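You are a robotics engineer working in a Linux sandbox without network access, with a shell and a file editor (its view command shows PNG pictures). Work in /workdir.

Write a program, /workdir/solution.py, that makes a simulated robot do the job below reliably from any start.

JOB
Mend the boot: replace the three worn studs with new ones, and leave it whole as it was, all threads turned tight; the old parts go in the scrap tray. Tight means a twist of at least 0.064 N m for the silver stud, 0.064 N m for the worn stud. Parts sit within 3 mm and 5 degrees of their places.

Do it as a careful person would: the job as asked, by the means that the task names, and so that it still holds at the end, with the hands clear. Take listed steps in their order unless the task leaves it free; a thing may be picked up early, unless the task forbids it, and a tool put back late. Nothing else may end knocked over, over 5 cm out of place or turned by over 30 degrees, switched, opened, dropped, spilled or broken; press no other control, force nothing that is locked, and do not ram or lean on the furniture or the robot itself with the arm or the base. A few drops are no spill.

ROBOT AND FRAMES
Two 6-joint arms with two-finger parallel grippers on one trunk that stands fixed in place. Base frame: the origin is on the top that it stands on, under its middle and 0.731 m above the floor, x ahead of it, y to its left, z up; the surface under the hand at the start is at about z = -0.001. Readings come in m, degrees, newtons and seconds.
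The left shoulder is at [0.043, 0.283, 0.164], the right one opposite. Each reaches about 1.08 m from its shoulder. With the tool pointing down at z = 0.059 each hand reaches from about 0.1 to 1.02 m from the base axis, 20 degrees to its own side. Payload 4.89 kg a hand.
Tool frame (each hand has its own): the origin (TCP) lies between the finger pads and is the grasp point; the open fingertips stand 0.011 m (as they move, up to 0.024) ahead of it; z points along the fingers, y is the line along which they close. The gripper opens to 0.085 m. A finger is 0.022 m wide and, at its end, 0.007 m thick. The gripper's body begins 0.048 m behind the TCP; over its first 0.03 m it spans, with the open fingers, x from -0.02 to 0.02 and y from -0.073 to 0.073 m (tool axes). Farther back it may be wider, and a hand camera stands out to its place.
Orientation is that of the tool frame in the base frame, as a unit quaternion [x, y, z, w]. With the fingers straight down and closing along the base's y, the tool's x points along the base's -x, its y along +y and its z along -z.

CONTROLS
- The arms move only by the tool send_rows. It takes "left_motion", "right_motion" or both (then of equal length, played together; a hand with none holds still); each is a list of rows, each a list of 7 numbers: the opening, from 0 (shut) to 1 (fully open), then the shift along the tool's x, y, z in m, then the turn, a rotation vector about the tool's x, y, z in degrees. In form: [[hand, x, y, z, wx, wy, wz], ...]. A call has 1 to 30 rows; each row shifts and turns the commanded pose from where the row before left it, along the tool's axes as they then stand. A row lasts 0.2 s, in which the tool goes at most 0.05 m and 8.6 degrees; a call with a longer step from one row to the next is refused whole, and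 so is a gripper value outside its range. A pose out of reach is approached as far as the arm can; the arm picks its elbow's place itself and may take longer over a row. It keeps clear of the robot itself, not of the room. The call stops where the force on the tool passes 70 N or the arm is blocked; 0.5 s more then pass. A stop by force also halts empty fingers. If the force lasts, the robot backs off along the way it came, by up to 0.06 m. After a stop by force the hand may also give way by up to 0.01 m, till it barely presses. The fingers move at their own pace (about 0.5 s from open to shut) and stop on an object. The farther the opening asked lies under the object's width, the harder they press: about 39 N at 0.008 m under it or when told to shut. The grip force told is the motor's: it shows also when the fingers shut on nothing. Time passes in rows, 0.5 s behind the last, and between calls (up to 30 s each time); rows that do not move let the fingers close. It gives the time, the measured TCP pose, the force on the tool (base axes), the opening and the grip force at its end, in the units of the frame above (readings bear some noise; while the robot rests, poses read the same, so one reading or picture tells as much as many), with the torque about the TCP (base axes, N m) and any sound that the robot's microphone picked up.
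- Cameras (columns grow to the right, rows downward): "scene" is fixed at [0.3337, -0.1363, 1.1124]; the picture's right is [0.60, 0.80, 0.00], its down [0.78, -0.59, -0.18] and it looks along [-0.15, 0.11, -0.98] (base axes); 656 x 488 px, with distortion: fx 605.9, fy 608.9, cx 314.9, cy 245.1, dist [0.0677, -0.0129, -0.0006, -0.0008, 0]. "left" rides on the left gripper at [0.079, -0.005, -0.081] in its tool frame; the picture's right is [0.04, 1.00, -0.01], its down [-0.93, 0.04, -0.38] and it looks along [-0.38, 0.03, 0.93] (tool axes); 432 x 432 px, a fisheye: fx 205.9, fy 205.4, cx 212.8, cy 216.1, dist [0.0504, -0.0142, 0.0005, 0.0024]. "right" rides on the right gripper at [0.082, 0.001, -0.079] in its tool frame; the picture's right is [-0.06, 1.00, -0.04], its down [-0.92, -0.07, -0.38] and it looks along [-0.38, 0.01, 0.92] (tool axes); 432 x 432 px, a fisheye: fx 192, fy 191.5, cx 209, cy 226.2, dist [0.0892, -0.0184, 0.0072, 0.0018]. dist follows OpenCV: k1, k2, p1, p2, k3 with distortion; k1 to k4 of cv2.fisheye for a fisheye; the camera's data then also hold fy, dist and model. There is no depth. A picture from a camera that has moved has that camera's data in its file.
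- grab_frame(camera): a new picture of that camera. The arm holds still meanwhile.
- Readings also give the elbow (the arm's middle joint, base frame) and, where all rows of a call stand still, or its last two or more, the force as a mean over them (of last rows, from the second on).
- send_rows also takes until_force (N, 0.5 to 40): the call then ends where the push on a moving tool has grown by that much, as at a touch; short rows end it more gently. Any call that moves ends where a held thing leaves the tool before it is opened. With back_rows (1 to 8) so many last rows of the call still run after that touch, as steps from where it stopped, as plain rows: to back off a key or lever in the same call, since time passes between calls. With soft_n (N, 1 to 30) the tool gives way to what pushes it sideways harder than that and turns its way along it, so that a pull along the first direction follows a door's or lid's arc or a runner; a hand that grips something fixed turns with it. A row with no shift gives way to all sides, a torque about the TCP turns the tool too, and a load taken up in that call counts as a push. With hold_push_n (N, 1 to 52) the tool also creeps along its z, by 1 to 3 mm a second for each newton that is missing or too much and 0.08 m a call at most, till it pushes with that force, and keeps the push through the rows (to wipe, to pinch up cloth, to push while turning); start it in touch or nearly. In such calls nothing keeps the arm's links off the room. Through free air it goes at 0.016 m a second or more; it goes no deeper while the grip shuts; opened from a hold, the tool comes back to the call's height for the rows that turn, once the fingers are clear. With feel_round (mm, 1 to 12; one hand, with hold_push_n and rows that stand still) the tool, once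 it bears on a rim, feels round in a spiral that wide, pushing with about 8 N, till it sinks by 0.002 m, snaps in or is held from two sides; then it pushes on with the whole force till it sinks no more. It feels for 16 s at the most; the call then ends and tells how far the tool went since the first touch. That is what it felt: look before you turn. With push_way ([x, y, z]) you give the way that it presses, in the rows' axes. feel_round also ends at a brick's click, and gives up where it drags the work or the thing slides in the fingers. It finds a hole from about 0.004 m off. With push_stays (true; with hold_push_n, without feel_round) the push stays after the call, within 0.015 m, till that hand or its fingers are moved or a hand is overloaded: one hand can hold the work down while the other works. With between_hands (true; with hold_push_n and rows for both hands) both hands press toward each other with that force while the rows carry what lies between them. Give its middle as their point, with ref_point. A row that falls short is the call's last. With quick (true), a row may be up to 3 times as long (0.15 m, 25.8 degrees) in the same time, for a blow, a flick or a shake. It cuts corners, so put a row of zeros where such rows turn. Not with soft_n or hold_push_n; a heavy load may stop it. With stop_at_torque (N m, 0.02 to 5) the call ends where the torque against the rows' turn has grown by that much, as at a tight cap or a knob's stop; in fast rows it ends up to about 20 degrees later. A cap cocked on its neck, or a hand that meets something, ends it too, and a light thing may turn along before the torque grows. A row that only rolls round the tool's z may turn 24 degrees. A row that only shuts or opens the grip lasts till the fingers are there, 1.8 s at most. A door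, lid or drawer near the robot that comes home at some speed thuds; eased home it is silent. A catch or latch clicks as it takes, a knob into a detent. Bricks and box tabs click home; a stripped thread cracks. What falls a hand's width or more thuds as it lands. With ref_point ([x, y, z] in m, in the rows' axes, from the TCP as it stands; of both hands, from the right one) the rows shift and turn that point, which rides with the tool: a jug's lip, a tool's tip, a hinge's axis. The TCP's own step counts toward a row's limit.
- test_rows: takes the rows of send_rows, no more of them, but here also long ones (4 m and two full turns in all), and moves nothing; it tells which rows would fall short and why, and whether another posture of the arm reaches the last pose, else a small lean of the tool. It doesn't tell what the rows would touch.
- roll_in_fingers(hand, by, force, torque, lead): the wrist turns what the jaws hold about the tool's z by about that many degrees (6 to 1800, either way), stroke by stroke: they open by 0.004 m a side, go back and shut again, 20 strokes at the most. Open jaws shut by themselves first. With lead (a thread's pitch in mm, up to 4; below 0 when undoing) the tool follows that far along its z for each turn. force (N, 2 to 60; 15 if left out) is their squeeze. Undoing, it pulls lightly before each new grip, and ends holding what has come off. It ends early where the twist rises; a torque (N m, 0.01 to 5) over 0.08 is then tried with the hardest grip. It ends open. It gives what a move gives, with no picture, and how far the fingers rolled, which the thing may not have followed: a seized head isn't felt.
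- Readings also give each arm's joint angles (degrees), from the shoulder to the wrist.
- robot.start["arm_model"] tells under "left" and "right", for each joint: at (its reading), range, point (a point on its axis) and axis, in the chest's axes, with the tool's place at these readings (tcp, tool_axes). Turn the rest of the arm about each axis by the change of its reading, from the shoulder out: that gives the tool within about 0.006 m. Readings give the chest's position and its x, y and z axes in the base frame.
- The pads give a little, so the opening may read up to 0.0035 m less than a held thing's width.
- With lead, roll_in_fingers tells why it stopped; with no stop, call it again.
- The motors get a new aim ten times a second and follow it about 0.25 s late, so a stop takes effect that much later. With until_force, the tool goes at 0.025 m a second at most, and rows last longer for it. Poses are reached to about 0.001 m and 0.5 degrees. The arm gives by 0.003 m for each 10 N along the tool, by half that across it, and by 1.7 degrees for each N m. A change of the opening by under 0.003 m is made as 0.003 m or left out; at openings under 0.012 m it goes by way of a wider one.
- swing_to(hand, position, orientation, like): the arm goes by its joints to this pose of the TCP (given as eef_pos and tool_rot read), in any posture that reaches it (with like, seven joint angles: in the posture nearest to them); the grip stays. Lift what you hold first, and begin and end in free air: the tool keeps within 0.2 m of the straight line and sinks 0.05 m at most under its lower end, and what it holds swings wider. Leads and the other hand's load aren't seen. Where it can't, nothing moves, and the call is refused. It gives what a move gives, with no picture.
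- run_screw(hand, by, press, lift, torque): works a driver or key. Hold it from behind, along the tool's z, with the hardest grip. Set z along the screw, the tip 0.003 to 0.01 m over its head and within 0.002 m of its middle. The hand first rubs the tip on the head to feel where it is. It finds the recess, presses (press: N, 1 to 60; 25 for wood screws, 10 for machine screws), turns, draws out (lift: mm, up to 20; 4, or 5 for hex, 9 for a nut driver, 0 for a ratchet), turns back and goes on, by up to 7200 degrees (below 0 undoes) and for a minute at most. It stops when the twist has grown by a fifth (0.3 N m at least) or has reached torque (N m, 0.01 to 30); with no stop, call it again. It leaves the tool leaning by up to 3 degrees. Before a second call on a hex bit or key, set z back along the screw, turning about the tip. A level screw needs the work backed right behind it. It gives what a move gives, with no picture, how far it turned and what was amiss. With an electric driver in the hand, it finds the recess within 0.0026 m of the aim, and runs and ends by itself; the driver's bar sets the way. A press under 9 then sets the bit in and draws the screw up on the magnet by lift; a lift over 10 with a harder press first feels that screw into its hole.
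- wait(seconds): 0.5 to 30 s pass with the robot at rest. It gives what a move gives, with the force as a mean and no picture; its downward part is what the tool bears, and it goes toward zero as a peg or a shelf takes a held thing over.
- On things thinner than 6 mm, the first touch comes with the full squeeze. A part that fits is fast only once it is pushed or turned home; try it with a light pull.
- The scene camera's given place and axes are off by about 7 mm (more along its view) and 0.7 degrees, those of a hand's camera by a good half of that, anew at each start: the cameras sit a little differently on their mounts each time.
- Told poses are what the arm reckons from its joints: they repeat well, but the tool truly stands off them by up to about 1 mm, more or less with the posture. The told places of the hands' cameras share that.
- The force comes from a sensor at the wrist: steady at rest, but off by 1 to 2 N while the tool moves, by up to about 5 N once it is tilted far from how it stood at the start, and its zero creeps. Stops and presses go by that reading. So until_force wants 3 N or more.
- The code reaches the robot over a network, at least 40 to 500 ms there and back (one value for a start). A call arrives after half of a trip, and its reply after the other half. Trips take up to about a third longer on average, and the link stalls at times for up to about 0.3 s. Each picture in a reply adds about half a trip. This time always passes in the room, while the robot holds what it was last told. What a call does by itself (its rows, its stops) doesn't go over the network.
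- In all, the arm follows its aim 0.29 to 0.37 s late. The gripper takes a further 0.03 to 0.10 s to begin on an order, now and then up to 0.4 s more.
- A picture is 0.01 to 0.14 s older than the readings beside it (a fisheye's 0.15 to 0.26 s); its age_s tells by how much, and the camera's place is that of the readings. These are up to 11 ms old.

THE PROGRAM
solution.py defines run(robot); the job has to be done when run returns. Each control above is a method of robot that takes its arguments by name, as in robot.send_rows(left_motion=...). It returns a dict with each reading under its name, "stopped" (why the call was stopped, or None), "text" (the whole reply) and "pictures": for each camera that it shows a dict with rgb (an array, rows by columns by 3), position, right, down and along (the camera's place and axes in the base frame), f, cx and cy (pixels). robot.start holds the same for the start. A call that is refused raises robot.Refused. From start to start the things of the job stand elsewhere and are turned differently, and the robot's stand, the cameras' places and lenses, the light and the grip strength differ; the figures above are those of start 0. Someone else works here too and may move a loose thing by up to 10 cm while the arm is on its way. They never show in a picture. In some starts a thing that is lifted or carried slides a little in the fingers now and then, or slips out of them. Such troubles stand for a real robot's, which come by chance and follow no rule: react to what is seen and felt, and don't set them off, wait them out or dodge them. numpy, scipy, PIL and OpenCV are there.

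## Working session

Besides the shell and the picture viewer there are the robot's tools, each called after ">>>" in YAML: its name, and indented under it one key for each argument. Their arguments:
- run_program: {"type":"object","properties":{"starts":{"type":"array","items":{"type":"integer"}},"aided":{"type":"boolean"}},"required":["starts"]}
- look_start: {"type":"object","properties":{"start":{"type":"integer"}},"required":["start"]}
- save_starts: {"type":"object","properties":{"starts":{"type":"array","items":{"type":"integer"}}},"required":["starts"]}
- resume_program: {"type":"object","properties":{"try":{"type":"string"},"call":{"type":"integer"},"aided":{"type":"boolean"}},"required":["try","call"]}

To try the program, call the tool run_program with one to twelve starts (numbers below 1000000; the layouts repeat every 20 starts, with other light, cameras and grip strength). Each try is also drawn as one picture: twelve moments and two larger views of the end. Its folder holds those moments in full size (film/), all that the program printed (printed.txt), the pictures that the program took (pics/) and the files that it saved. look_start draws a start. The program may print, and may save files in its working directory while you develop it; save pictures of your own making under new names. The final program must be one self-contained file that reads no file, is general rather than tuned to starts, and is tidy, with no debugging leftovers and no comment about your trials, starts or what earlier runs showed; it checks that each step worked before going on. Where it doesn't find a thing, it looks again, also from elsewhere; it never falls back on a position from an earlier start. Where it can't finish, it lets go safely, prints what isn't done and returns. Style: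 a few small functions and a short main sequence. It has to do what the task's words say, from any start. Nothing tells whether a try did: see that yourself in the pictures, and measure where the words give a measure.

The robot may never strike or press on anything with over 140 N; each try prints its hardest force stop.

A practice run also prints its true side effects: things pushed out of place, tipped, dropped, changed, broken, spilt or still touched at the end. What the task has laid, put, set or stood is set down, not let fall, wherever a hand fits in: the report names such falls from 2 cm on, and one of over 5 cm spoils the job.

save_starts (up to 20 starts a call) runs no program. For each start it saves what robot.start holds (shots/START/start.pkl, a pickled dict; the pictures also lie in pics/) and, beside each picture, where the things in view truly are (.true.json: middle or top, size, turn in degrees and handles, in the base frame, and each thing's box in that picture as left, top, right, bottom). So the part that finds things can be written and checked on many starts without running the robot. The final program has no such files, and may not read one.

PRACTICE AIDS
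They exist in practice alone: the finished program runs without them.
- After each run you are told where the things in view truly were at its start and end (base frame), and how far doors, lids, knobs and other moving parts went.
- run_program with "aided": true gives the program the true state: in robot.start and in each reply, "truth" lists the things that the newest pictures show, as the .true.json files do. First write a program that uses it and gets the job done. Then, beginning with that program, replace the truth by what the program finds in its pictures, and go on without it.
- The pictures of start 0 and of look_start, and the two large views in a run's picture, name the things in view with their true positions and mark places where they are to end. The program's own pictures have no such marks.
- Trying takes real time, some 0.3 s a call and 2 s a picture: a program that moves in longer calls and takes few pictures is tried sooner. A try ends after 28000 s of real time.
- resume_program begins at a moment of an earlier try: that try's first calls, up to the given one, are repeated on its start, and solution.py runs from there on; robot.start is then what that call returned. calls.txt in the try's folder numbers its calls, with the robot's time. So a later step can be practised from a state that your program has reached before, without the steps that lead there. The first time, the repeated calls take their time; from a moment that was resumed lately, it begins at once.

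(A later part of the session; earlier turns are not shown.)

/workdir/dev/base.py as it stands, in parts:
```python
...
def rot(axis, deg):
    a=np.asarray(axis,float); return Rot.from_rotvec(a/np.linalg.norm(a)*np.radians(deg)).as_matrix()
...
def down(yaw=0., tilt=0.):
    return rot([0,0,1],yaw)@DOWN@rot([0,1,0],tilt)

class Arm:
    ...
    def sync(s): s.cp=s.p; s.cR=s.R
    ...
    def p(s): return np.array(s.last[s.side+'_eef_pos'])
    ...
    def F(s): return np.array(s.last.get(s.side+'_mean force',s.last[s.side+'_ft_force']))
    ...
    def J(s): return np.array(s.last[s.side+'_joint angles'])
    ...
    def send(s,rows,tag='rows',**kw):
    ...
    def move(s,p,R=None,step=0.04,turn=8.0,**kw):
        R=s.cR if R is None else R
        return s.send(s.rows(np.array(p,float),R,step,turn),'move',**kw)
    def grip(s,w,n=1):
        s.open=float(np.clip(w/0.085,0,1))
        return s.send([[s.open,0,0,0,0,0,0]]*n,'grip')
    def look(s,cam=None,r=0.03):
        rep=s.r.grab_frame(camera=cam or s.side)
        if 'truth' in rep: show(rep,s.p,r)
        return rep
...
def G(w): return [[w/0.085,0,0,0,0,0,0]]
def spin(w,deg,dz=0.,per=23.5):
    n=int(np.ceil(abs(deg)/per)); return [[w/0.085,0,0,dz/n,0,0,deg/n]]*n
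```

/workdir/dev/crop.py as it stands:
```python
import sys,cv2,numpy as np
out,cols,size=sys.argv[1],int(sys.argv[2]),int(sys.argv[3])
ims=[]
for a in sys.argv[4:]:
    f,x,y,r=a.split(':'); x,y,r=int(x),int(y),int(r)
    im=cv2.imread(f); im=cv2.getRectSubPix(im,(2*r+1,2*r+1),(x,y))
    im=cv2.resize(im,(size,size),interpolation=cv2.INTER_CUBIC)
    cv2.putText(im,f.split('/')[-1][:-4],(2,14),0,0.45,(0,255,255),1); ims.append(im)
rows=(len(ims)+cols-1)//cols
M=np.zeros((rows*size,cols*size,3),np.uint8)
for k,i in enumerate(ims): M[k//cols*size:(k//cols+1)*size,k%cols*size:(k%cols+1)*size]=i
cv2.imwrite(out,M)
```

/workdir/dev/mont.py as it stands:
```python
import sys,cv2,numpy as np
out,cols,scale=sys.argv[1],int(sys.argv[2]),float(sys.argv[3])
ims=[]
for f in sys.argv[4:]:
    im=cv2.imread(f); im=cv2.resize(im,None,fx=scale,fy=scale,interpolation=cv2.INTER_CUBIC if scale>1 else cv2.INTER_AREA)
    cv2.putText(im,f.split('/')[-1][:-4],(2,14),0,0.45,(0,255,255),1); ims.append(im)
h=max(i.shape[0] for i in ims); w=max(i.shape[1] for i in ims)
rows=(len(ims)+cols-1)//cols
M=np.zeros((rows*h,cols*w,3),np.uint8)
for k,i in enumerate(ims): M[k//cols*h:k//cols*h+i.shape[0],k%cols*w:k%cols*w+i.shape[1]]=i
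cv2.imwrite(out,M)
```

```bash
cd /workdir; head -12 runs/007_start0/printed.txt | cut -c1-200; ls runs/007_start0/pics | grep png | tr '\n' ' '; cat runs/007_start0/calls.txt | tail -14; P=runs/007_start0/pics; python3 dev/crop.py tmp/a.png 4 400 $(for f in $(ls $P/*right.png | tail -10| sed -n '2p;3p;4p;5p;6p;7p;9p;10p'); do echo $f:218:295:60; done)
```

```text
[rows] t=73.6/4 p=[0.2638, -0.015, 0.2021] e=[ 0.1 -0.1  0.4][-0.1  0.1  0.1] F=[0.2, -0.2, -1.6] T=[0.02, 0.03, 0.01] w=0.0153 gf=19.7 j6=42.9
[move] t=75.3/6 p=[0.3862, -0.1364, 0.22] e=[ 0.2 -0.4  0. ][-0.  -0.   0.2] F=[0.5, -0.2, -1.2] T=[0.02, 0.07, 0.01] w=0.0153 gf=20.7 j6=19.8
[move] t=77.1/8 p=[0.3859, -0.137, 0.0458] e=[-0.1 -1.   0.8][-0.  -0.   0.2] F=[0.2, -0.4, -0.3] T=[0.06, 0.04, 0.02] w=0.0153 gf=20.3 j6=19.7
[move] t=79.0/9 p=[0.3861, -0.1365, 0.0372] e=[ 0.1 -0.5 17.2][-0.  -0.   0.2] F=[0.1, -0.3, 0.2] T=[0.06, -0.03, 0.01] w=0.0153 gf=20.1 j6=19.8
    >> stopped in row 7 (right hand): the force on the tool changed by as much as was asked; the commanded pose now l
    truth worn stud [0.387, -0.137, 0.015] 153.0 0 [0.003, 0.027]
[grip] t=80.3/11 p=[0.3861, -0.1365, 0.0371] e=[ 0.   0.  -0.1][0. 0. 0.] F=[-0.21, -0.22, -0.14] T=[0.04, -0.07, 0.01] w=0.0303 gf=0.1 j6=19.8
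[move] t=81.5/12 p=[0.3852, -0.1362, 0.1172] e=[-0.9  0.3 -0. ][ 0.1 -0.1 -0.1] F=[0.0, -0.4, -1.5] T=[0.04, 0.01, 0.0] w=0.0303 gf=0.1 j6=23.1
    truth worn stud [0.387, -0.137, 0.015] 153.0 0 [0.003, 0.027]
[move] t=83.2/13 p=[0.2472, -0.1856, 0.0827] e=[-0.8  0.4 -0.3][-0.1 -0.2 -0.1] F=[0.1, -0.9, -1.2] T=[0.13, 0.02, 0.0] w=0.0303 gf=0.1 j6=33.1
[move] t=85.0/14 p=[0.2477, -0.1851, 0.0416] e=[-0.3  0.9  0.6][-0.2  0.  -0. ] F=[0.3, -0.9, -0.9] T=[0.12, 0.03, 0.02] w=0.0303 gf=0.2 j6=33.1
[grip] t=86.3/15 p=[0.2476, -0.1851, 0.0415] e=[-0.4  0.9  0.5][-0.2 -0.1 -0. ] F=[0.09, -0.82, -0.73] T=[0.11, 0.02, 0.01] w=0.0153 gf=20.7 j6=33.1
033_right.png 037_right.png 041_right.png 044_right.png 047_right.png 049_right.png 052_right.png 054_right.png 057_right.png 059_right.png 30 88.3 s grab_frame
31 90.1 s send_rows
32 91.9 s send_rows
33 92.0 s grab_frame
34 93.0 s send_rows
35 93.1 s grab_frame
36 96.3 s send_rows
37 96.4 s grab_frame
38 98.8 s send_rows
39 98.9 s grab_frame
40 102.3 s send_rows
41 102.4 s grab_frame
42 103.4 s send_rows
43 103.5 s grab_frame
```

View /workdir/tmp/a.png

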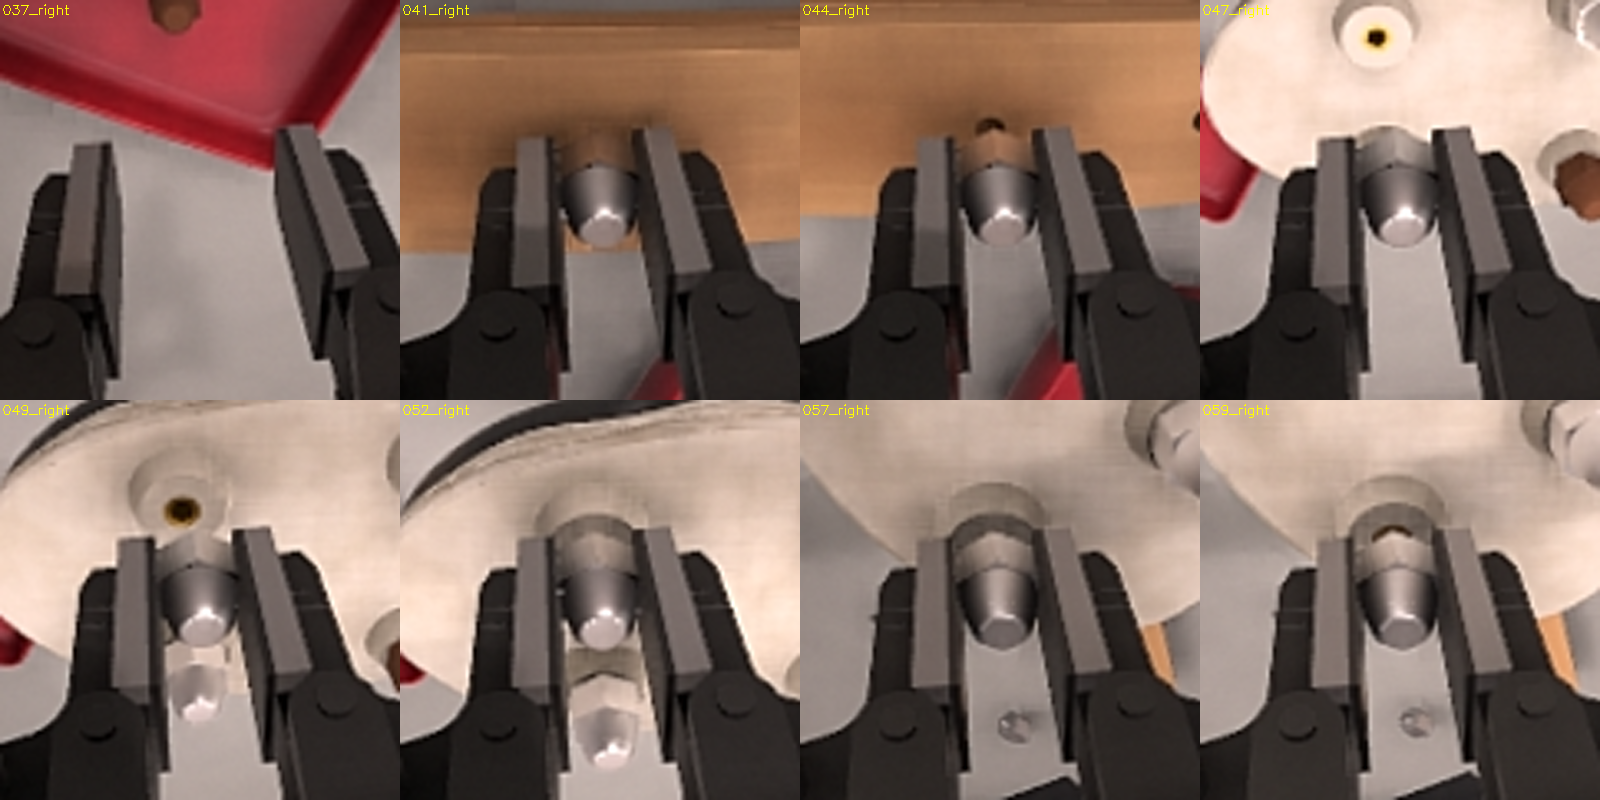

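```bash
cd /workdir; cat > dev/e1.py <<'EOF'
def run(robot):
    a=Arm(robot,'right')
    w=np.array([0.264,-0.015,0.152])
    tgt=w+[0,0,0.027]
    for i in range(4):
        a.sync(); a.move(tgt,down(3))
    a.send(spin(0.010,-180),'back')
    for i in range(2):
        a.sync(); a.move(tgt,down(183))
    a.send(G(0.010)*5,'push',hold_push_n=4); a.look()
    a.send(spin(0.010,300),'fwd',hold_push_n=4,stop_at_torque=0.08);a.look()
    a.send([[0.01/0.085,0,0,-0.003,0,0,0]],'pull');a.look()
    if a.F[2]>-2.5: return
    a.send([[0.01/0.085,0,0,0.0015,0,0,0]],'relax')
    for i in range(9):
        a.send(G(0.024)+spin(0.024,-300)+G(0.010),'regrip')
        rep=a.send(spin(0.010,300,0.00067),'fwd',stop_at_torque=0.06)
        if rep['stopped']: break
    a.look()
    a.send(G(0.010)*3,'still')
EOF
cat dev/base.py dev/e1.py > solution.py
```

```text
(no output)
```

>>> resume_program:
  try: "007_start0"
  call: 34
  aided: true

```text
start 0: the program ran to its end; ended at 172 s after 30 calls; force stops 0; side effects: stud is still touched; picture: runs/008_start0/film.png
truly, at the start (base frame, m): silver stud middle [0.16, -0.243, 0.006], turned -74.0 degrees; silver stud middle [0.302, 0.173, 0.152], turned -87.0 degrees; silver stud middle [0.258, 0.045, 0.152], turned -87.0 degrees; silver stud middle [0.248, -0.186, 0.023], turned -38.0 degrees; silver stud middle [0.154, -0.125, 0.006], turned -16.0 degrees; silver stud middle [0.31, -0.013, 0.152], turned -87.0 degrees; worn stud middle [0.261, 0.171, 0.152], turned -87.0 degrees; worn stud middle [0.316, 0.047, 0.152], turned -87.0 degrees; worn stud middle [0.264, -0.015, 0.152], turned -87.0 degrees; scrap tray top [0.386, -0.136, 0.003], turned -119.0 degrees; rugby boot middle [0.286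, 0.074, 0.072], turned -87.0 degrees
truly, at the end (base frame, m): silver stud middle [0.16, -0.243, 0.006], turned -74.0 degrees; silver stud middle [0.302, 0.173, 0.152], turned -87.0 degrees; silver stud middle [0.258, 0.045, 0.152], turned -87.0 degrees; silver stud middle [0.264, -0.015, 0.152], turned 166.0 degrees; silver stud middle [0.154, -0.125, 0.006], turned -16.0 degrees; silver stud middle [0.31, -0.013, 0.152], turned -87.0 degrees; worn stud middle [0.261, 0.171, 0.152], turned -87.0 degrees; worn stud middle [0.316, 0.047, 0.152], turned -87.0 degrees; worn stud middle [0.387, -0.137, 0.015], turned 153.0 degrees; scrap tray top [0.386, -0.136, 0.003], turned -119.0 degrees; rugby boot middle [0.286, 0.074, 0.072], turned -87.0 degrees; stud block middle [0.248, -0.186, 0.008], turned -102.0 degrees; scrap tray middle [0.386, -0.136, 0.01], turned -119.0 degrees
[-0.1  0.1 -0.1] F=[-1.8, -3.5, -0.3] T=[-0.02, 0.13, 0.03] w=0.0153 gf=20.6 j6=162.6
[regrip] t=114.2/48 p=[0.2643, -0.0151, 0.1745] e=[ 0.6  0.3 -1.7][-0.2 -0.2  0.1] F=[-0.6, -1.1, -0.5] T=[0.07, -0.08, 0.03] w=0.0153 gf=20.4 j6=-137.4
[fwd] t=117.6/53 p=[0.264, -0.0148, 0.1738] e=[ 0.3  0.6 -1.7][ 0.2 -0.1 -0.1] F=[0.4, -1.3, -1.2] T=[0.09, 0.01, 0.02] w=0.0153 gf=20.8 j6=162.5
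[regrip] t=122.0/57 p=[0.2639, -0.0152, 0.1737] e=[ 0.2  0.2 -1.8][-0.1 -0.2 -0.1] F=[-1.4, -3.7, -0.1] T=[0.09, 0.04, -0.02] w=0.0153 gf=20.3 j6=-137.3
[fwd] t=128.4/66 p=[0.2639, -0.015, 0.1728] e=[ 0.2  0.4 -2. ][-0.   0.  -0.1] F=[0.5, 0.1, -0.6] T=[0.01, 0.03, 0.02] w=0.0153 gf=20.8 j6=162.7
[regrip] t=133.0/69 p=[0.2639, -0.0151, 0.1749] e=[0.2 0.3 0.1][ 0.  -0.2 -0. ] F=[0.8, -1.2, 0.1] T=[0.08, 0.05, 0.0] w=0.0153 gf=20.5 j6=-137.4
[fwd] t=137.8/76 p=[0.2637, -0.015, 0.174] e=[ 0.   0.4 -0.1][ 0.1 -0.2 -0.3] F=[-2.2, -4.0, 2.8] T=[0.03, 0.07, 0.0] w=0.0153 gf=20.7 j6=162.8
[regrip] t=142.8/80 p=[0.2641, -0.015, 0.1726] e=[ 0.4  0.4 -1.5][-0.1 -0.2 -0. ] F=[-1.9, -3.3, 0.7] T=[-0.03, 0.02, -0.01] w=0.0153 gf=20.4 j6=-137.3
[fwd] t=146.9/86 p=[0.2639, -0.0149, 0.172] e=[ 0.2  0.5 -1.4][ 0.2 -0.   0.3] F=[-0.5, -1.6, 0.1] T=[0.12, -0.05, 0.03] w=0.0153 gf=20.5 j6=162.3
[regrip] t=151.5/90 p=[0.264, -0.015, 0.1718] e=[ 0.3  0.4 -1.6][-0.1 -0.3  0.1] F=[-1.9, -3.7, 0.2] T=[0.03, 0.03, 0.02] w=0.0153 gf=20.4 j6=-137.4
[fwd] t=154.9/96 p=[0.2639, -0.015, 0.1708] e=[ 0.2  0.4 -1.9][ 0.2 -0.1 -0.1] F=[0.8, -1.4, -1.2] T=[0.03, 0.11, 0.02] w=0.0153 gf=20.7 j6=162.6
[regrip] t=159.4/99 p=[0.264, -0.0151, 0.1706] e=[ 0.3  0.3 -2.1][ 0.  -0.2  0.1] F=[-2.4, -4.0, -0.3] T=[0.06, -0.06, 0.02] w=0.0153 gf=20.3 j6=-137.5
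[fwd] t=164.0/107 p=[0.2639, -0.015, 0.1701] e=[ 0.2  0.4 -1.9][0.  0.  0.1] F=[0.1, -1.5, -0.6] T=[0.09, 0.02, 0.02] w=0.0153 gf=20.0 j6=162.5
[regrip] t=168.6/110 p=[0.264, -0.0151, 0.1706] e=[ 0.3  0.3 -1.4][-0.2 -0.5 -0.2] F=[-2.0, -4.0, -0.3] T=[0.09, 0.0, 0.0] w=0.0153 gf=20.3 j6=-137.0
[fwd] t=170.0/112 p=[0.2637, -0.0151, 0.1704] e=[ 0.   0.3 -0.9][  -0.7   -0.5 -109.3] F=[-2.0, -0.1, -1.1] T=[0.06, -0.02, -0.06] w=0.0153 gf=20.2 j6=-88.0
    >> stopped in row 4 (right hand): the torque grew by the amount asked; the commanded pose is now the measured one
    truth silver stud [0.264, -0.015, 0.152] 165.0 0 [0.14, 0.164]
[still] t=171.5/115 p=[0.2637, -0.0151, 0.1704] e=[0. 0. 0.][0.  0.  1.9] F=[-1.61, 0.64, -0.85] T=[0.09, 0.03, -0.01] w=0.0153 gf=21.0 j6=-89.8
```

```bash
cd /workdir; head -16 runs/008_start0/printed.txt | cut -c1-200
```

```text
[move] t=94.0/22 p=[0.2634, -0.0158, 0.1785] e=[-0.6 -0.8 -0.5][-0.2 -0.3  0.1] F=[-0.6, -0.3, -0.7] T=[0.04, -0.08, 0.01] w=0.0153 gf=20.3 j6=43.2
[move] t=94.9/24 p=[0.2643, -0.015, 0.1796] e=[ 0.3 -0.   0.6][-0.2  0.4  0.1] F=[-0.4, -1.1, -0.8] T=[0.15, -0.06, 0.01] w=0.0153 gf=20.3 j6=42.9
[move] t=95.9/25 p=[0.2642, -0.0151, 0.1785] e=[ 0.2 -0.1 -0.5][0.2 0.1 0.1] F=[0.3, -0.7, -0.8] T=[0.09, 0.05, 0.0] w=0.0153 gf=20.9 j6=42.8
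[move] t=96.9/26 p=[0.264, -0.0151, 0.1796] e=[ 0.  -0.1  0.6][-0.1 -0.3  0.1] F=[0.5, -0.4, -1.0] T=[0.06, 0.06, 0.0] w=0.0153 gf=20.4 j6=43.1
[back] t=99.3/29 p=[0.2635, -0.0147, 0.1792] e=[-0.5  0.3  0.2][ 0.  -0.2 -0.3] F=[0.1, -0.4, -0.8] T=[0.06, 0.02, 0.01] w=0.0153 gf=20.8 j6=-136.6
[move] t=100.3/30 p=[0.2643, -0.0153, 0.1792] e=[ 0.3 -0.3  0.2][ 0.  -0.2 -0.3] F=[-0.2, -0.1, -1.1] T=[0.02, -0.03, 0.0] w=0.0153 gf=19.7 j6=-136.7
[move] t=101.3/31 p=[0.2636, -0.0147, 0.1792] e=[-0.4  0.3  0.2][-0.   0.5  0.3] F=[-0.1, -0.9, -1.4] T=[0.12, 0.0, 0.0] w=0.0153 gf=20.5 j6=-137.3
[push] t=103.1/33 p=[0.2636, -0.0152, 0.1752] e=[-0.4 -0.2 -3.8][-0.2  0.3  0.3] F=[-1.59, -3.3, 2.91] T=[0.04, 0.15, 0.02] w=0.0153 gf=20.2 j6=-137.2
    truth silver stud [0.264, -0.015, 0.157] 153.0 0 [0.145, 0.169]
[fwd] t=107.0/40 p=[0.2637, -0.0154, 0.1747] e=[ 0.1 -0.2 -0.5][0.1 0.1 0.1] F=[-2.6, -4.5, 2.5] T=[0.05, 0.04, 0.04] w=0.0153 gf=20.7 j6=162.6
    truth silver stud [0.264, -0.015, 0.156] -146.0 0 [0.144, 0.168]
[pull] t=108.2/42 p=[0.2637, -0.0154, 0.1747] e=[-0. -0. -3.][-0.1 -0.1 -0.1] F=[-1.1, -2.7, -5.1] T=[0.05, 0.04, 0.01] w=0.0153 gf=20.6 j6=162.7
    truth silver stud [0.264, -0.015, 0.156] -146.0 0 [0.144, 0.168]
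[relax] t=109.3/44 p=[0.2637, -0.0153, 0.1747] e=[-0.   0.1 -1.5][-0.1  0.1 -0.1] F=[-1.8, -3.5, -0.3] T=[-0.02, 0.13, 0.03] w=0.0153 gf=20.6 j6=162.6
[regrip] t=114.2/48 p=[0.2643, -0.0151, 0.1745] e=[ 0.6  0.3 -1.7][-0.2 -0.2  0.1] F=[-0.6, -1.1, -0.5] T=[0.07, -0.08, 0.03] w=0.0153 gf=20.4 j6=-137.4
[fwd] t=117.6/53 p=[0.264, -0.0148, 0.1738] e=[ 0.3  0.6 -1.7][ 0.2 -0.1 -0.1] F=[0.4, -1.3, -1.2] T=[0.09, 0.01, 0.02] w=0.0153 gf=20.8 j6=162.5
```

```bash
cd /workdir; tail -5 runs/008_start0/calls.txt; cat > dev/e1.py <<'EOF'
def run(robot):
    a=Arm(robot,'right')
    import io,contextlib
    def tq(n=3):
        with contextlib.redirect_stdout(io.StringIO()):
            v=[robot.wait(seconds=0.5)['right_wrist_torque'][2] for i in range(n)]
        return v
    def yaw():
        rep=robot.grab_frame(camera='right')
        return [t['yaw'] for t in rep['truth'] if t['name']=='silver stud' and np.linalg.norm(np.array(t['centre'])[:2]-a.p[:2])<0.01]
    a.grip(0.0)
    print(tq(),yaw())
    for d in [15,10,5]+[3]*10+[6]*6:
        with contextlib.redirect_stdout(io.StringIO()):
            rep=a.send(spin(0.0,d,per=5))
        print(a.J[6],rep['right_wrist_torque'][2],tq(2),yaw(),rep['right_gripper_width'],rep['stopped'],[l for l in rep['text'].split('\n') if 'sound' in l or 'hear' in l])
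    a.grip(0.024); print(tq(),yaw())
EOF
cat dev/base.py dev/e1.py > solution.py
```

```text
60 164.0 s send_rows
61 168.6 s send_rows
62 170.0 s send_rows
63 170.0 s grab_frame
64 171.5 s send_rows
```

>>> resume_program:
  try: "008_start0"
  call: 61
  aided: true

```text
start 0: the program ran to its end; ended at 241 s after 86 calls; force stops 0; side effects: none; picture: runs/009_start0/film.png
truly, at the start (base frame, m): silver stud middle [0.16, -0.243, 0.006], turned -74.0 degrees; silver stud middle [0.302, 0.173, 0.152], turned -87.0 degrees; silver stud middle [0.258, 0.045, 0.152], turned -87.0 degrees; silver stud middle [0.248, -0.186, 0.023], turned -38.0 degrees; silver stud middle [0.154, -0.125, 0.006], turned -16.0 degrees; silver stud middle [0.31, -0.013, 0.152], turned -87.0 degrees; worn stud middle [0.261, 0.171, 0.152], turned -87.0 degrees; worn stud middle [0.316, 0.047, 0.152], turned -87.0 degrees; worn stud middle [0.264, -0.015, 0.152], turned -87.0 degrees; scrap tray top [0.386, -0.136, 0.003], turned -119.0 degrees; rugby boot middle [0.286, 0.074, 0.072], turned -87.0 degrees
truly, at the end (base frame, m): silver stud middle [0.16, -0.243, 0.006], turned -74.0 degrees; silver stud middle [0.302, 0.173, 0.152], turned -87.0 degrees; silver stud middle [0.258, 0.045, 0.152], turned -87.0 degrees; silver stud middle [0.264, -0.015, 0.152], turned 153.0 degrees; silver stud middle [0.154, -0.125, 0.006], turned -16.0 degrees; silver stud middle [0.31, -0.013, 0.152], turned -87.0 degrees; worn stud middle [0.261, 0.171, 0.152], turned -87.0 degrees; worn stud middle [0.316, 0.047, 0.152], turned -87.0 degrees; worn stud middle [0.387, -0.137, 0.015], turned 153.0 degrees; scrap tray top [0.386, -0.136, 0.003], turned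 -119.0 degrees; rugby boot middle [0.286, 0.074, 0.072], turned -87.0 degrees; stud block middle [0.248, -0.186, 0.008], turned -102.0 degrees; scrap tray middle [0.386, -0.136, 0.01], turned -119.0 degrees
[grip] t=169.6/87 p=[0.264, -0.015, 0.1706] e=[ 0.   0.  -0.1][ 0.1  0.  -0. ] F=[-0.77, -2.05, -0.62] T=[0.13, -0.04, 0.02] w=0.0153 gf=38.6 j6=-137.0
[0.03, 0.03, 0.03] [-147.0]
-122.3 0.02 [0.02, 0.02] [-161.0] 0.0153 None []
-112.4 0.03 [0.04, 0.04] [-171.0] 0.0153 None []
-107.2 0.05 [0.04, 0.03] [-177.0] 0.0153 None []
-104.3 0.04 [0.03, 0.04] [-179.0] 0.0153 None []
-101.4 0.04 [0.02, 0.03] [178.0] 0.0153 None []
-98.4 0.06 [0.06, 0.06] [175.0] 0.0153 None []
-95.4 0.07 [0.05, 0.05] [172.0] 0.0153 None []
-92.6 0.07 [0.08, 0.07] [169.0] 0.0153 None []
-89.5 0.1 [0.11, 0.1] [166.0] 0.0153 None []
-86.6 0.11 [0.1, 0.11] [163.0] 0.0153 None []
-83.6 0.12 [0.1, 0.1] [160.0] 0.0153 None []
-80.5 0.12 [0.11, 0.1] [157.0] 0.0153 None []
-77.4 0.13 [0.12, 0.12] [154.0] 0.0153 None []
-72.1 0.5 [0.4, 0.36] [153.0] 0.0159 None []
-66.0 0.41 [0.33, 0.32] [153.0] 0.0165 None []
-59.8 0.35 [0.3, 0.3] [153.0] 0.0171 None []
-53.6 0.28 [0.21, 0.17] [153.0] 0.0177 None []
-47.7 0.23 [0.21, 0.18] [153.0] 0.0177 None []
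-41.5 0.14 [0.09, 0.08] [153.0] 0.0177 None []
[grip] t=237.8/178 p=[0.2635, -0.0145, 0.1702] e=[-0.5  0.5 -0.5][0.1 0.1 0.4] F=[-0.22, -0.82, -0.01] T=[0.09, -0.05, 0.01] w=0.024 gf=0.0 j6=-41.4
[0.0, 0.0, 0.0] [153.0]
```

```bash
cd /workdir; cat > dev/cam.py <<'EOF'
import numpy as np, cv2, json, pickle
def load(path):
    d=json.load(open(path[:-4]+'.json'))
    for k in ('position','right','down','along','dist'): d[k]=np.array(d[k],float)
    d['rgb']=cv2.imread(path)[:,:,::-1].copy(); return d
def project(pic,P):
    P=np.asarray(P,float)
    q=(P-pic['position'])@np.array([pic['right'],pic['down'],pic['along']]).T
    k=pic['dist']
    if pic['model']=='fisheye':
        r=np.hypot(q[...,0],q[...,1])+1e-12; t=np.arctan2(r,q[...,2]); t2=t*t
        s=t*(1+t2*(k[0]+t2*(k[1]+t2*(k[2]+t2*k[3]))))/r
        x,y=q[...,0]*s,q[...,1]*s
    else:
        a,b=q[...,0]/q[...,2],q[...,1]/q[...,2]; r2=a*a+b*b
        s=1+r2*(k[0]+r2*(k[1]+r2*k[4]))
        x=a*s+2*k[2]*a*b+k[3]*(r2+2*a*a); y=b*s+k[2]*(r2+2*b*b)+2*k[3]*a*b
    return np.stack([pic['f']*x+pic['cx'],pic['fy']*y+pic['cy']],-1)
def ortho(pic,x0,x1,y0,y1,z,res):
    X,Y=np.meshgrid(np.arange(x0,x1,res),np.arange(y0,y1,res),indexing='ij')
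    uv=project(pic,np.stack([X,Y,np.full_like(X,z)],-1)).astype(np.float32)
    return cv2.remap(pic['rgb'],uv[...,0],uv[...,1],cv2.INTER_LINEAR)
EOF
python3 - <<'EOF'
import sys; sys.path.insert(0,'dev')
from cam import *
ims=[]
for i in (0,2,4,6,10,12,14,15):
    p=load(f'shots/{i}/pics/000_scene.png')
    o=ortho(p,-0.25,0.8,-0.85,0.6,-0.003,0.003)[:,:,::-1].copy()
    for x in np.arange(-0.2,0.8,0.1):
        for y in np.arange(-0.8,0.6,0.1):
            cv2.circle(o,(int((y+0.85)/0.003),int((x+0.25)/0.003)),3 if abs(x)<1e-6 or abs(y)<1e-6 else 1,(0,255,255),-1)
    cv2.putText(o,str(i),(5,20),0,0.7,(0,0,255),2)
    ims.append(o)
cv2.imwrite('tmp/a.png',np.vstack([np.hstack(ims[:4]),np.hstack(ims[4:])]))
EOF
cat > dev/e1.py <<'EOF'
def run(robot):
    a=Arm(robot,'right'); b=Arm(robot,'left')
    a.open=0.017/0.085
    a.move([0.40,-0.16,0.20],down(0))
    # left camera looks along -y
    Rl=np.array([[0,0,1.],[-1,0,0],[0,-1,0]]).T
    Rl=Rl@rot([0,1,0],-0)
    b.move([0.45,0.3,0.30],down(0))
    b.move([0.45,0.3,0.30],down(90))
    b.move([0.42,0.0,0.24],Rl); b.look()
    a.move([0.40,-0.16,0.20],down(90)); b.look()
    a.grip(0.03); b.look()
    a.move([0.40,-0.16,0.05],down(0)); b.look()
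    a.move([0.40,-0.35,0.3],down(0))
    b.move([0.40,0.0,0.26],rot([0,0,1],-30)@Rl); b.look()
    a.move([0.45,-0.2,0.04],down(0)); a.look()
    a.move([0.14,-0.16,0.08],down(-60)); a.look()
    a.move([0.14,-0.16,0.08],down(-60,20)); a.look(); b.look()
EOF
cat dev/base.py dev/e1.py > solution.py
```

```text
(no output)
```

View /workdir/tmp/a.png

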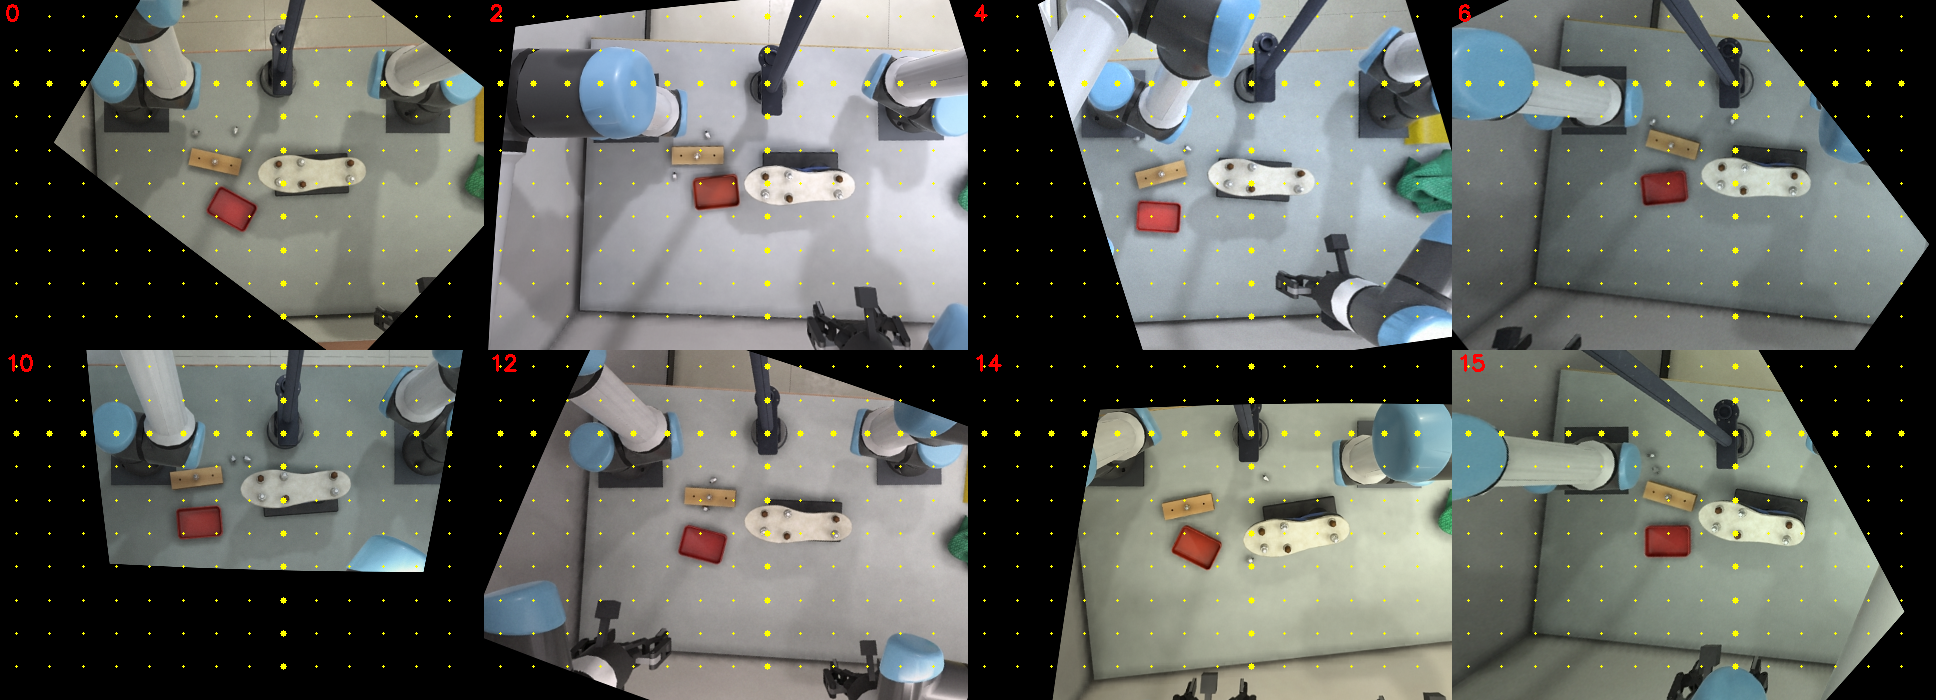

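>>> run_program:
  starts: [0]
  aided: true

```text
start 0: the program ran to its end; ended at 31 s after 21 calls; force stops 0; side effects: none; picture: runs/010_start0/film.png
truly, at the start (base frame, m): silver stud middle [0.16, -0.243, 0.006], turned -74.0 degrees; silver stud middle [0.302, 0.173, 0.152], turned -87.0 degrees; silver stud middle [0.258, 0.045, 0.152], turned -87.0 degrees; silver stud middle [0.248, -0.186, 0.023], turned -38.0 degrees; silver stud middle [0.154, -0.125, 0.006], turned -16.0 degrees; silver stud middle [0.31, -0.013, 0.152], turned -87.0 degrees; worn stud middle [0.261, 0.171, 0.152], turned -87.0 degrees; worn stud middle [0.316, 0.047, 0.152], turned -87.0 degrees; worn stud middle [0.264, -0.015, 0.152], turned -87.0 degrees; scrap tray top [0.386, -0.136, 0.003], turned -119.0 degrees; rugby boot middle [0.286, 0.074, 0.072], turned -87.0 degrees
truly, at the end (base frame, m): silver stud middle [0.16, -0.243, 0.006], turned -74.0 degrees; silver stud middle [0.302, 0.173, 0.152], turned -87.0 degrees; silver stud middle [0.258, 0.045, 0.152], turned -87.0 degrees; silver stud middle [0.248, -0.186, 0.023], turned -38.0 degrees; silver stud middle [0.154, -0.125, 0.006], turned -16.0 degrees; silver stud middle [0.31, -0.013, 0.152], turned -87.0 degrees; worn stud middle [0.261, 0.171, 0.152], turned -87.0 degrees; worn stud middle [0.316, 0.047, 0.152], turned -87.0 degrees; worn stud middle [0.264, -0.015, 0.152], turned -87.0 degrees; scrap tray top [0.38, -0.134, 0.003], turned -120.0 degrees; stud block middle [0.248, -0.186, 0.008], turned -102.0 degrees; scrap tray middle [0.38, -0.134, 0.01], turned -120.0 degrees; rugby boot middle [0.286, 0.074, 0.072], turned -87.0 degrees
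[move] t=2.4/1 p=[0.3997, -0.1597, 0.2] e=[-0.3  0.3 -0. ][-0.1  0.1  0. ] F=[-0.1, -0.2, -0.9] T=[0.05, -0.02, 0.03] w=0.0168 gf=0.1 j6=19.2
[move] t=4.1/2 p=[0.4496, 0.2995, 0.2997] e=[-0.4 -0.5 -0.3][-0.1 -0.1  0. ] F=[-0.2, -0.2, 0.0] T=[0.04, -0.02, 0.02] w=0.0852 gf=0.0 j6=-2.1
[move] t=7.3/4 p=[0.4497, 0.2994, 0.2994] e=[-0.3 -0.6 -0.6][0.  0.  0.2] F=[-0.1, -0.4, -0.2] T=[0.06, -0.02, 0.02] w=0.0852 gf=0.0 j6=88.1
[move] t=11.2/6 p=[0.4202, 0.0004, 0.24] e=[ 0.2  0.4 -0. ][ 0.6 -0.2  0.3] F=[1.9, -5.2, 0.5] T=[0.16, 0.06, -0.27] w=0.0852 gf=0.1 j6=175.3
[move] t=14.5/8 p=[0.3999, -0.1596, 0.2] e=[-0.1  0.4 -0. ][0.  0.2 0.3] F=[-0.3, -0.3, -0.6] T=[0.05, -0.05, 0.01] w=0.0168 gf=0.0 j6=-71.1
[grip] t=15.8/9 p=[0.3999, -0.1596, 0.2] e=[-0.1  0.4 -0. ][0.  0.2 0.3] F=[-0.33, -0.29, -0.59] T=[0.06, -0.02, 0.01] w=0.03 gf=0.1 j6=-71.1
[move] t=19.1/12 p=[0.4005, -0.1593, 0.0502] e=[0.5 0.7 0.2][-0.   0.2 -0.1] F=[-0.5, -0.4, -0.7] T=[0.07, -0.08, 0.0] w=0.03 gf=0.1 j6=19.2
[move] t=21.6/13 p=[0.3996, -0.3495, 0.3001] e=[-0.4  0.5  0.1][ 0.2  0.1 -0. ] F=[-0.9, -0.9, -1.1] T=[0.13, -0.12, 0.01] w=0.03 gf=0.2 j6=-11.2
[move] t=23.2/15 p=[0.3998, -0.001, 0.2598] e=[-0.2 -1.  -0.2][-1.6  0.2  0.3] F=[2.4, -5.0, 1.3] T=[0.18, -0.14, -0.67] w=0.0852 gf=0.0 j6=175.4
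[move] t=25.7/16 p=[0.4498, -0.2001, 0.0399] e=[-0.2 -0.1 -0.1][-0.1 -0.1  0. ] F=[-1.0, -0.2, -1.3] T=[0.03, -0.15, -0.01] w=0.03 gf=0.0 j6=12.1
[move] t=29.0/19 p=[0.178, -0.1539, 0.0731] e=[38.   6.1 -6.9][-0.3 -0.3  6.8] F=[-0.8, -0.4, -0.4] T=[0.08, -0.12, 0.02] w=0.03 gf=0.0 j6=92.3
    >> the right forearm leant on something, up to 147 N | hardest press of base, trunk or arm so far: 101 N | stopped in row 8 (right hand): the arm was blocked (forearm on something outside); the commanded pose is now t
[move] t=31.0/21 p=[0.1717, -0.1436, 0.0739] e=[31.7 16.4 -6.1][-14.5  -9.4   5.8] F=[-0.1, -0.6, -0.3] T=[0.1, -0.02, 0.01] w=0.03 gf=0.1 j6=93.1
    >> the right forearm leant on something, up to 57 N | hardest press of base, trunk or arm so far: 101 N | stopped in row 3 (right hand): the arm was blocked; the commanded pose is now the measured one
    truth silver stud [0.154, -0.125, 0.006] -16.0 90 [-0.001, 0.014]
```

```bash
cd /workdir; P=runs/010_start0; python3 dev/mont.py tmp/a.png 4 1.0 $(ls $P/pics/*left.png | tail -6) $(ls $P/pics/*right.png | tail -2); python3 dev/mont.py tmp/b.png 2 1.0 $(ls $P/film/*.png | sed -n '7p;11p')
```

```text
(no output)
```

View /workdir/tmp/a.png

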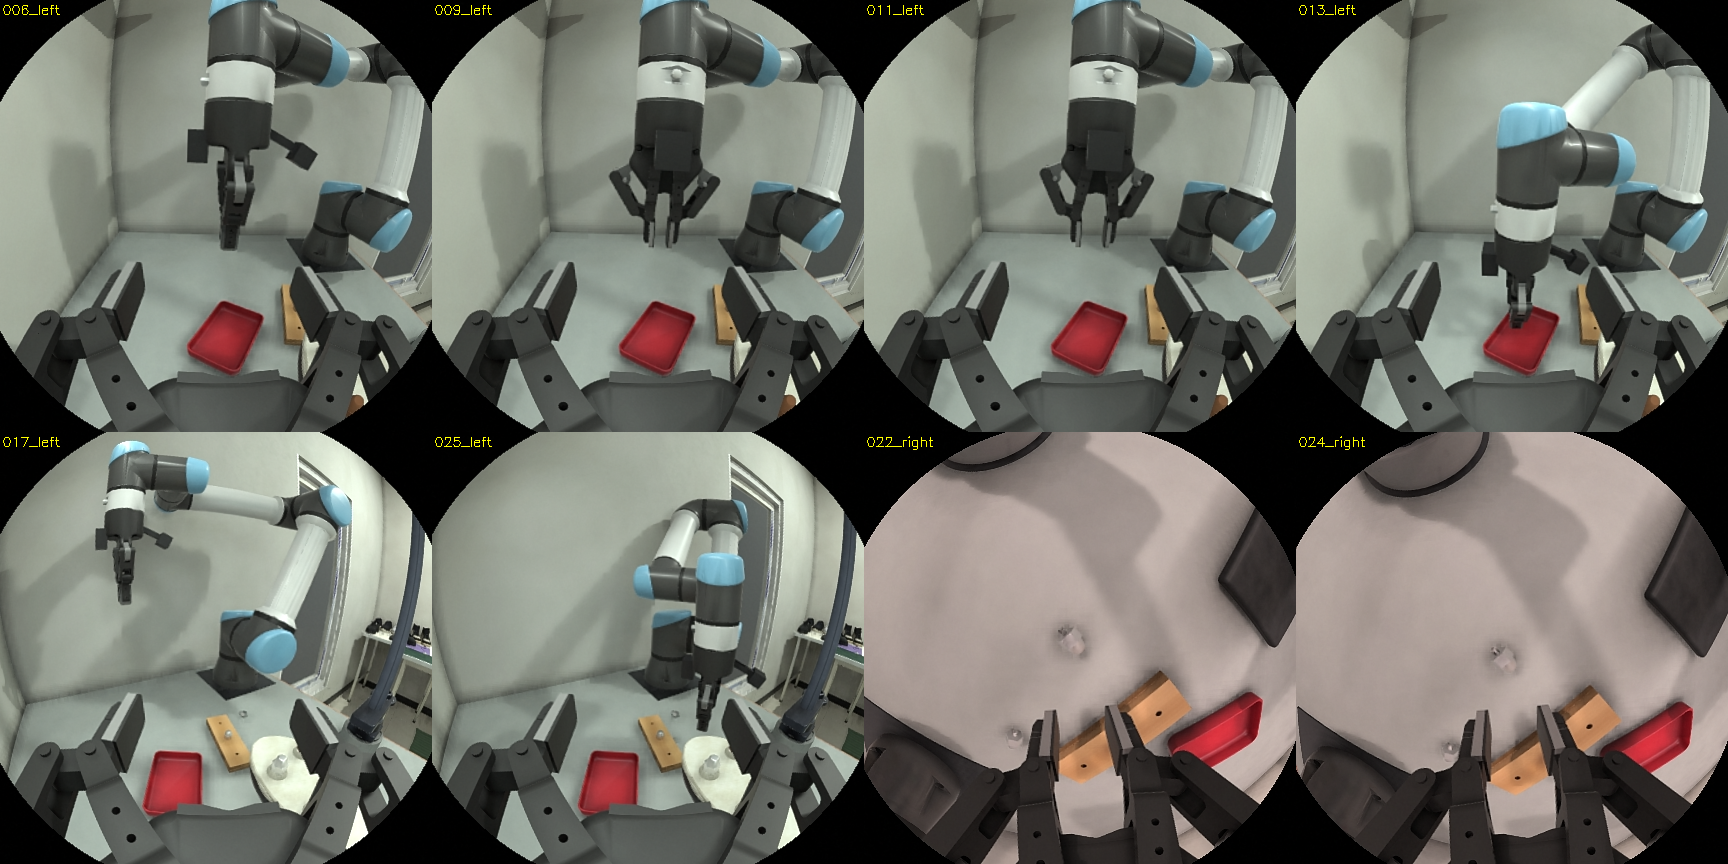

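View /workdir/tmp/b.png

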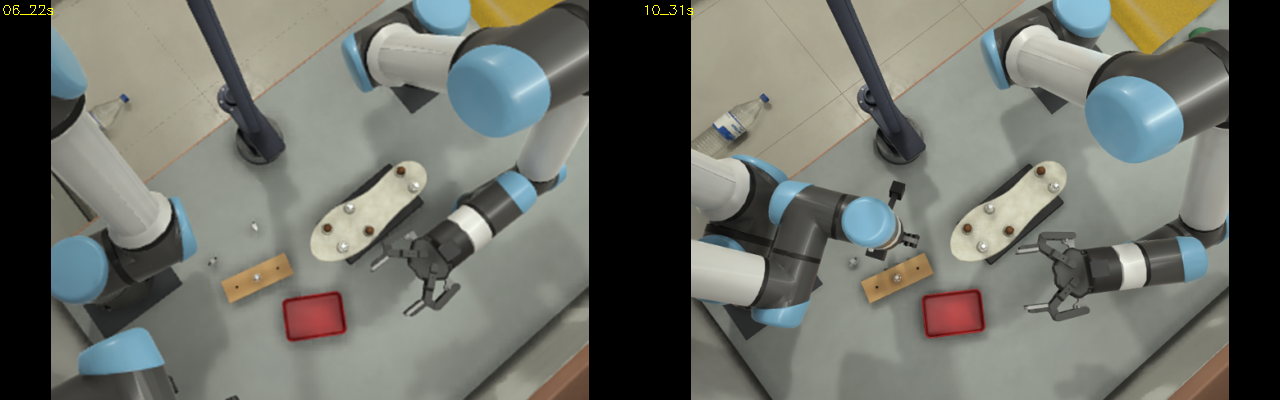

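```bash
cd /workdir; python3 - <<'EOF'
import sys; sys.path.insert(0,'dev')
from cam import *
ims=[]
def plane(p,o,ex,ey,nx,ny,res,step):
    I,J=np.meshgrid(np.arange(*nx,res),np.arange(*ny,res))
    P=np.array(o)+I[...,None]*np.array(ex)+J[...,None]*np.array(ey)
    uv=project(p,P).astype(np.float32)
    im=cv2.remap(p['rgb'],uv[...,0],uv[...,1],cv2.INTER_CUBIC)[:,:,::-1]
    im=(255*(im/255.)**0.7).astype(np.uint8).copy()
    for a in np.arange(np.ceil(nx[0]/step)*step,nx[1],step):
        for b in np.arange(np.ceil(ny[0]/step)*step,ny[1],step):
            cv2.circle(im,(int((a-nx[0])/res),int((b-ny[0])/res)),3 if abs(a)<1e-6 or abs(b)<1e-6 else 1,(0,255,255),-1)
    return im
for n in ('006','011'):
    p=load(f'runs/010_start0/pics/{n}_left.png')
    ims.append(plane(p,[0.4,-0.16,0.2],[-1,0,0],[0,0,-1],(-0.1,0.14),(-0.26,0.04),0.0005,0.02))
p=load('runs/010_start0/pics/017_left.png')
ims.append(plane(p,[0,0,0],[0,1,0],[0,0,-1],(-0.15,0.15),(-0.8,0.1),0.0015,0.05))
p=load('shots/16/pics/000_scene.png')
ims.append(plane(p,[0,0,0],[1,0,0],[0,0,-1],(-0.25,0.2),(-0.8,0.1),0.0015,0.05))
p=load('shots/4/pics/000_scene.png')
ims.append(plane(p,[0,0,0],[1,0,0],[0,0,-1],(-0.25,0.2),(-0.8,0.1),0.0015,0.05))
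cv2.imwrite('tmp/a.png',np.hstack([i[:600] for i in ims]))
EOF
```

```text
(no output)
```

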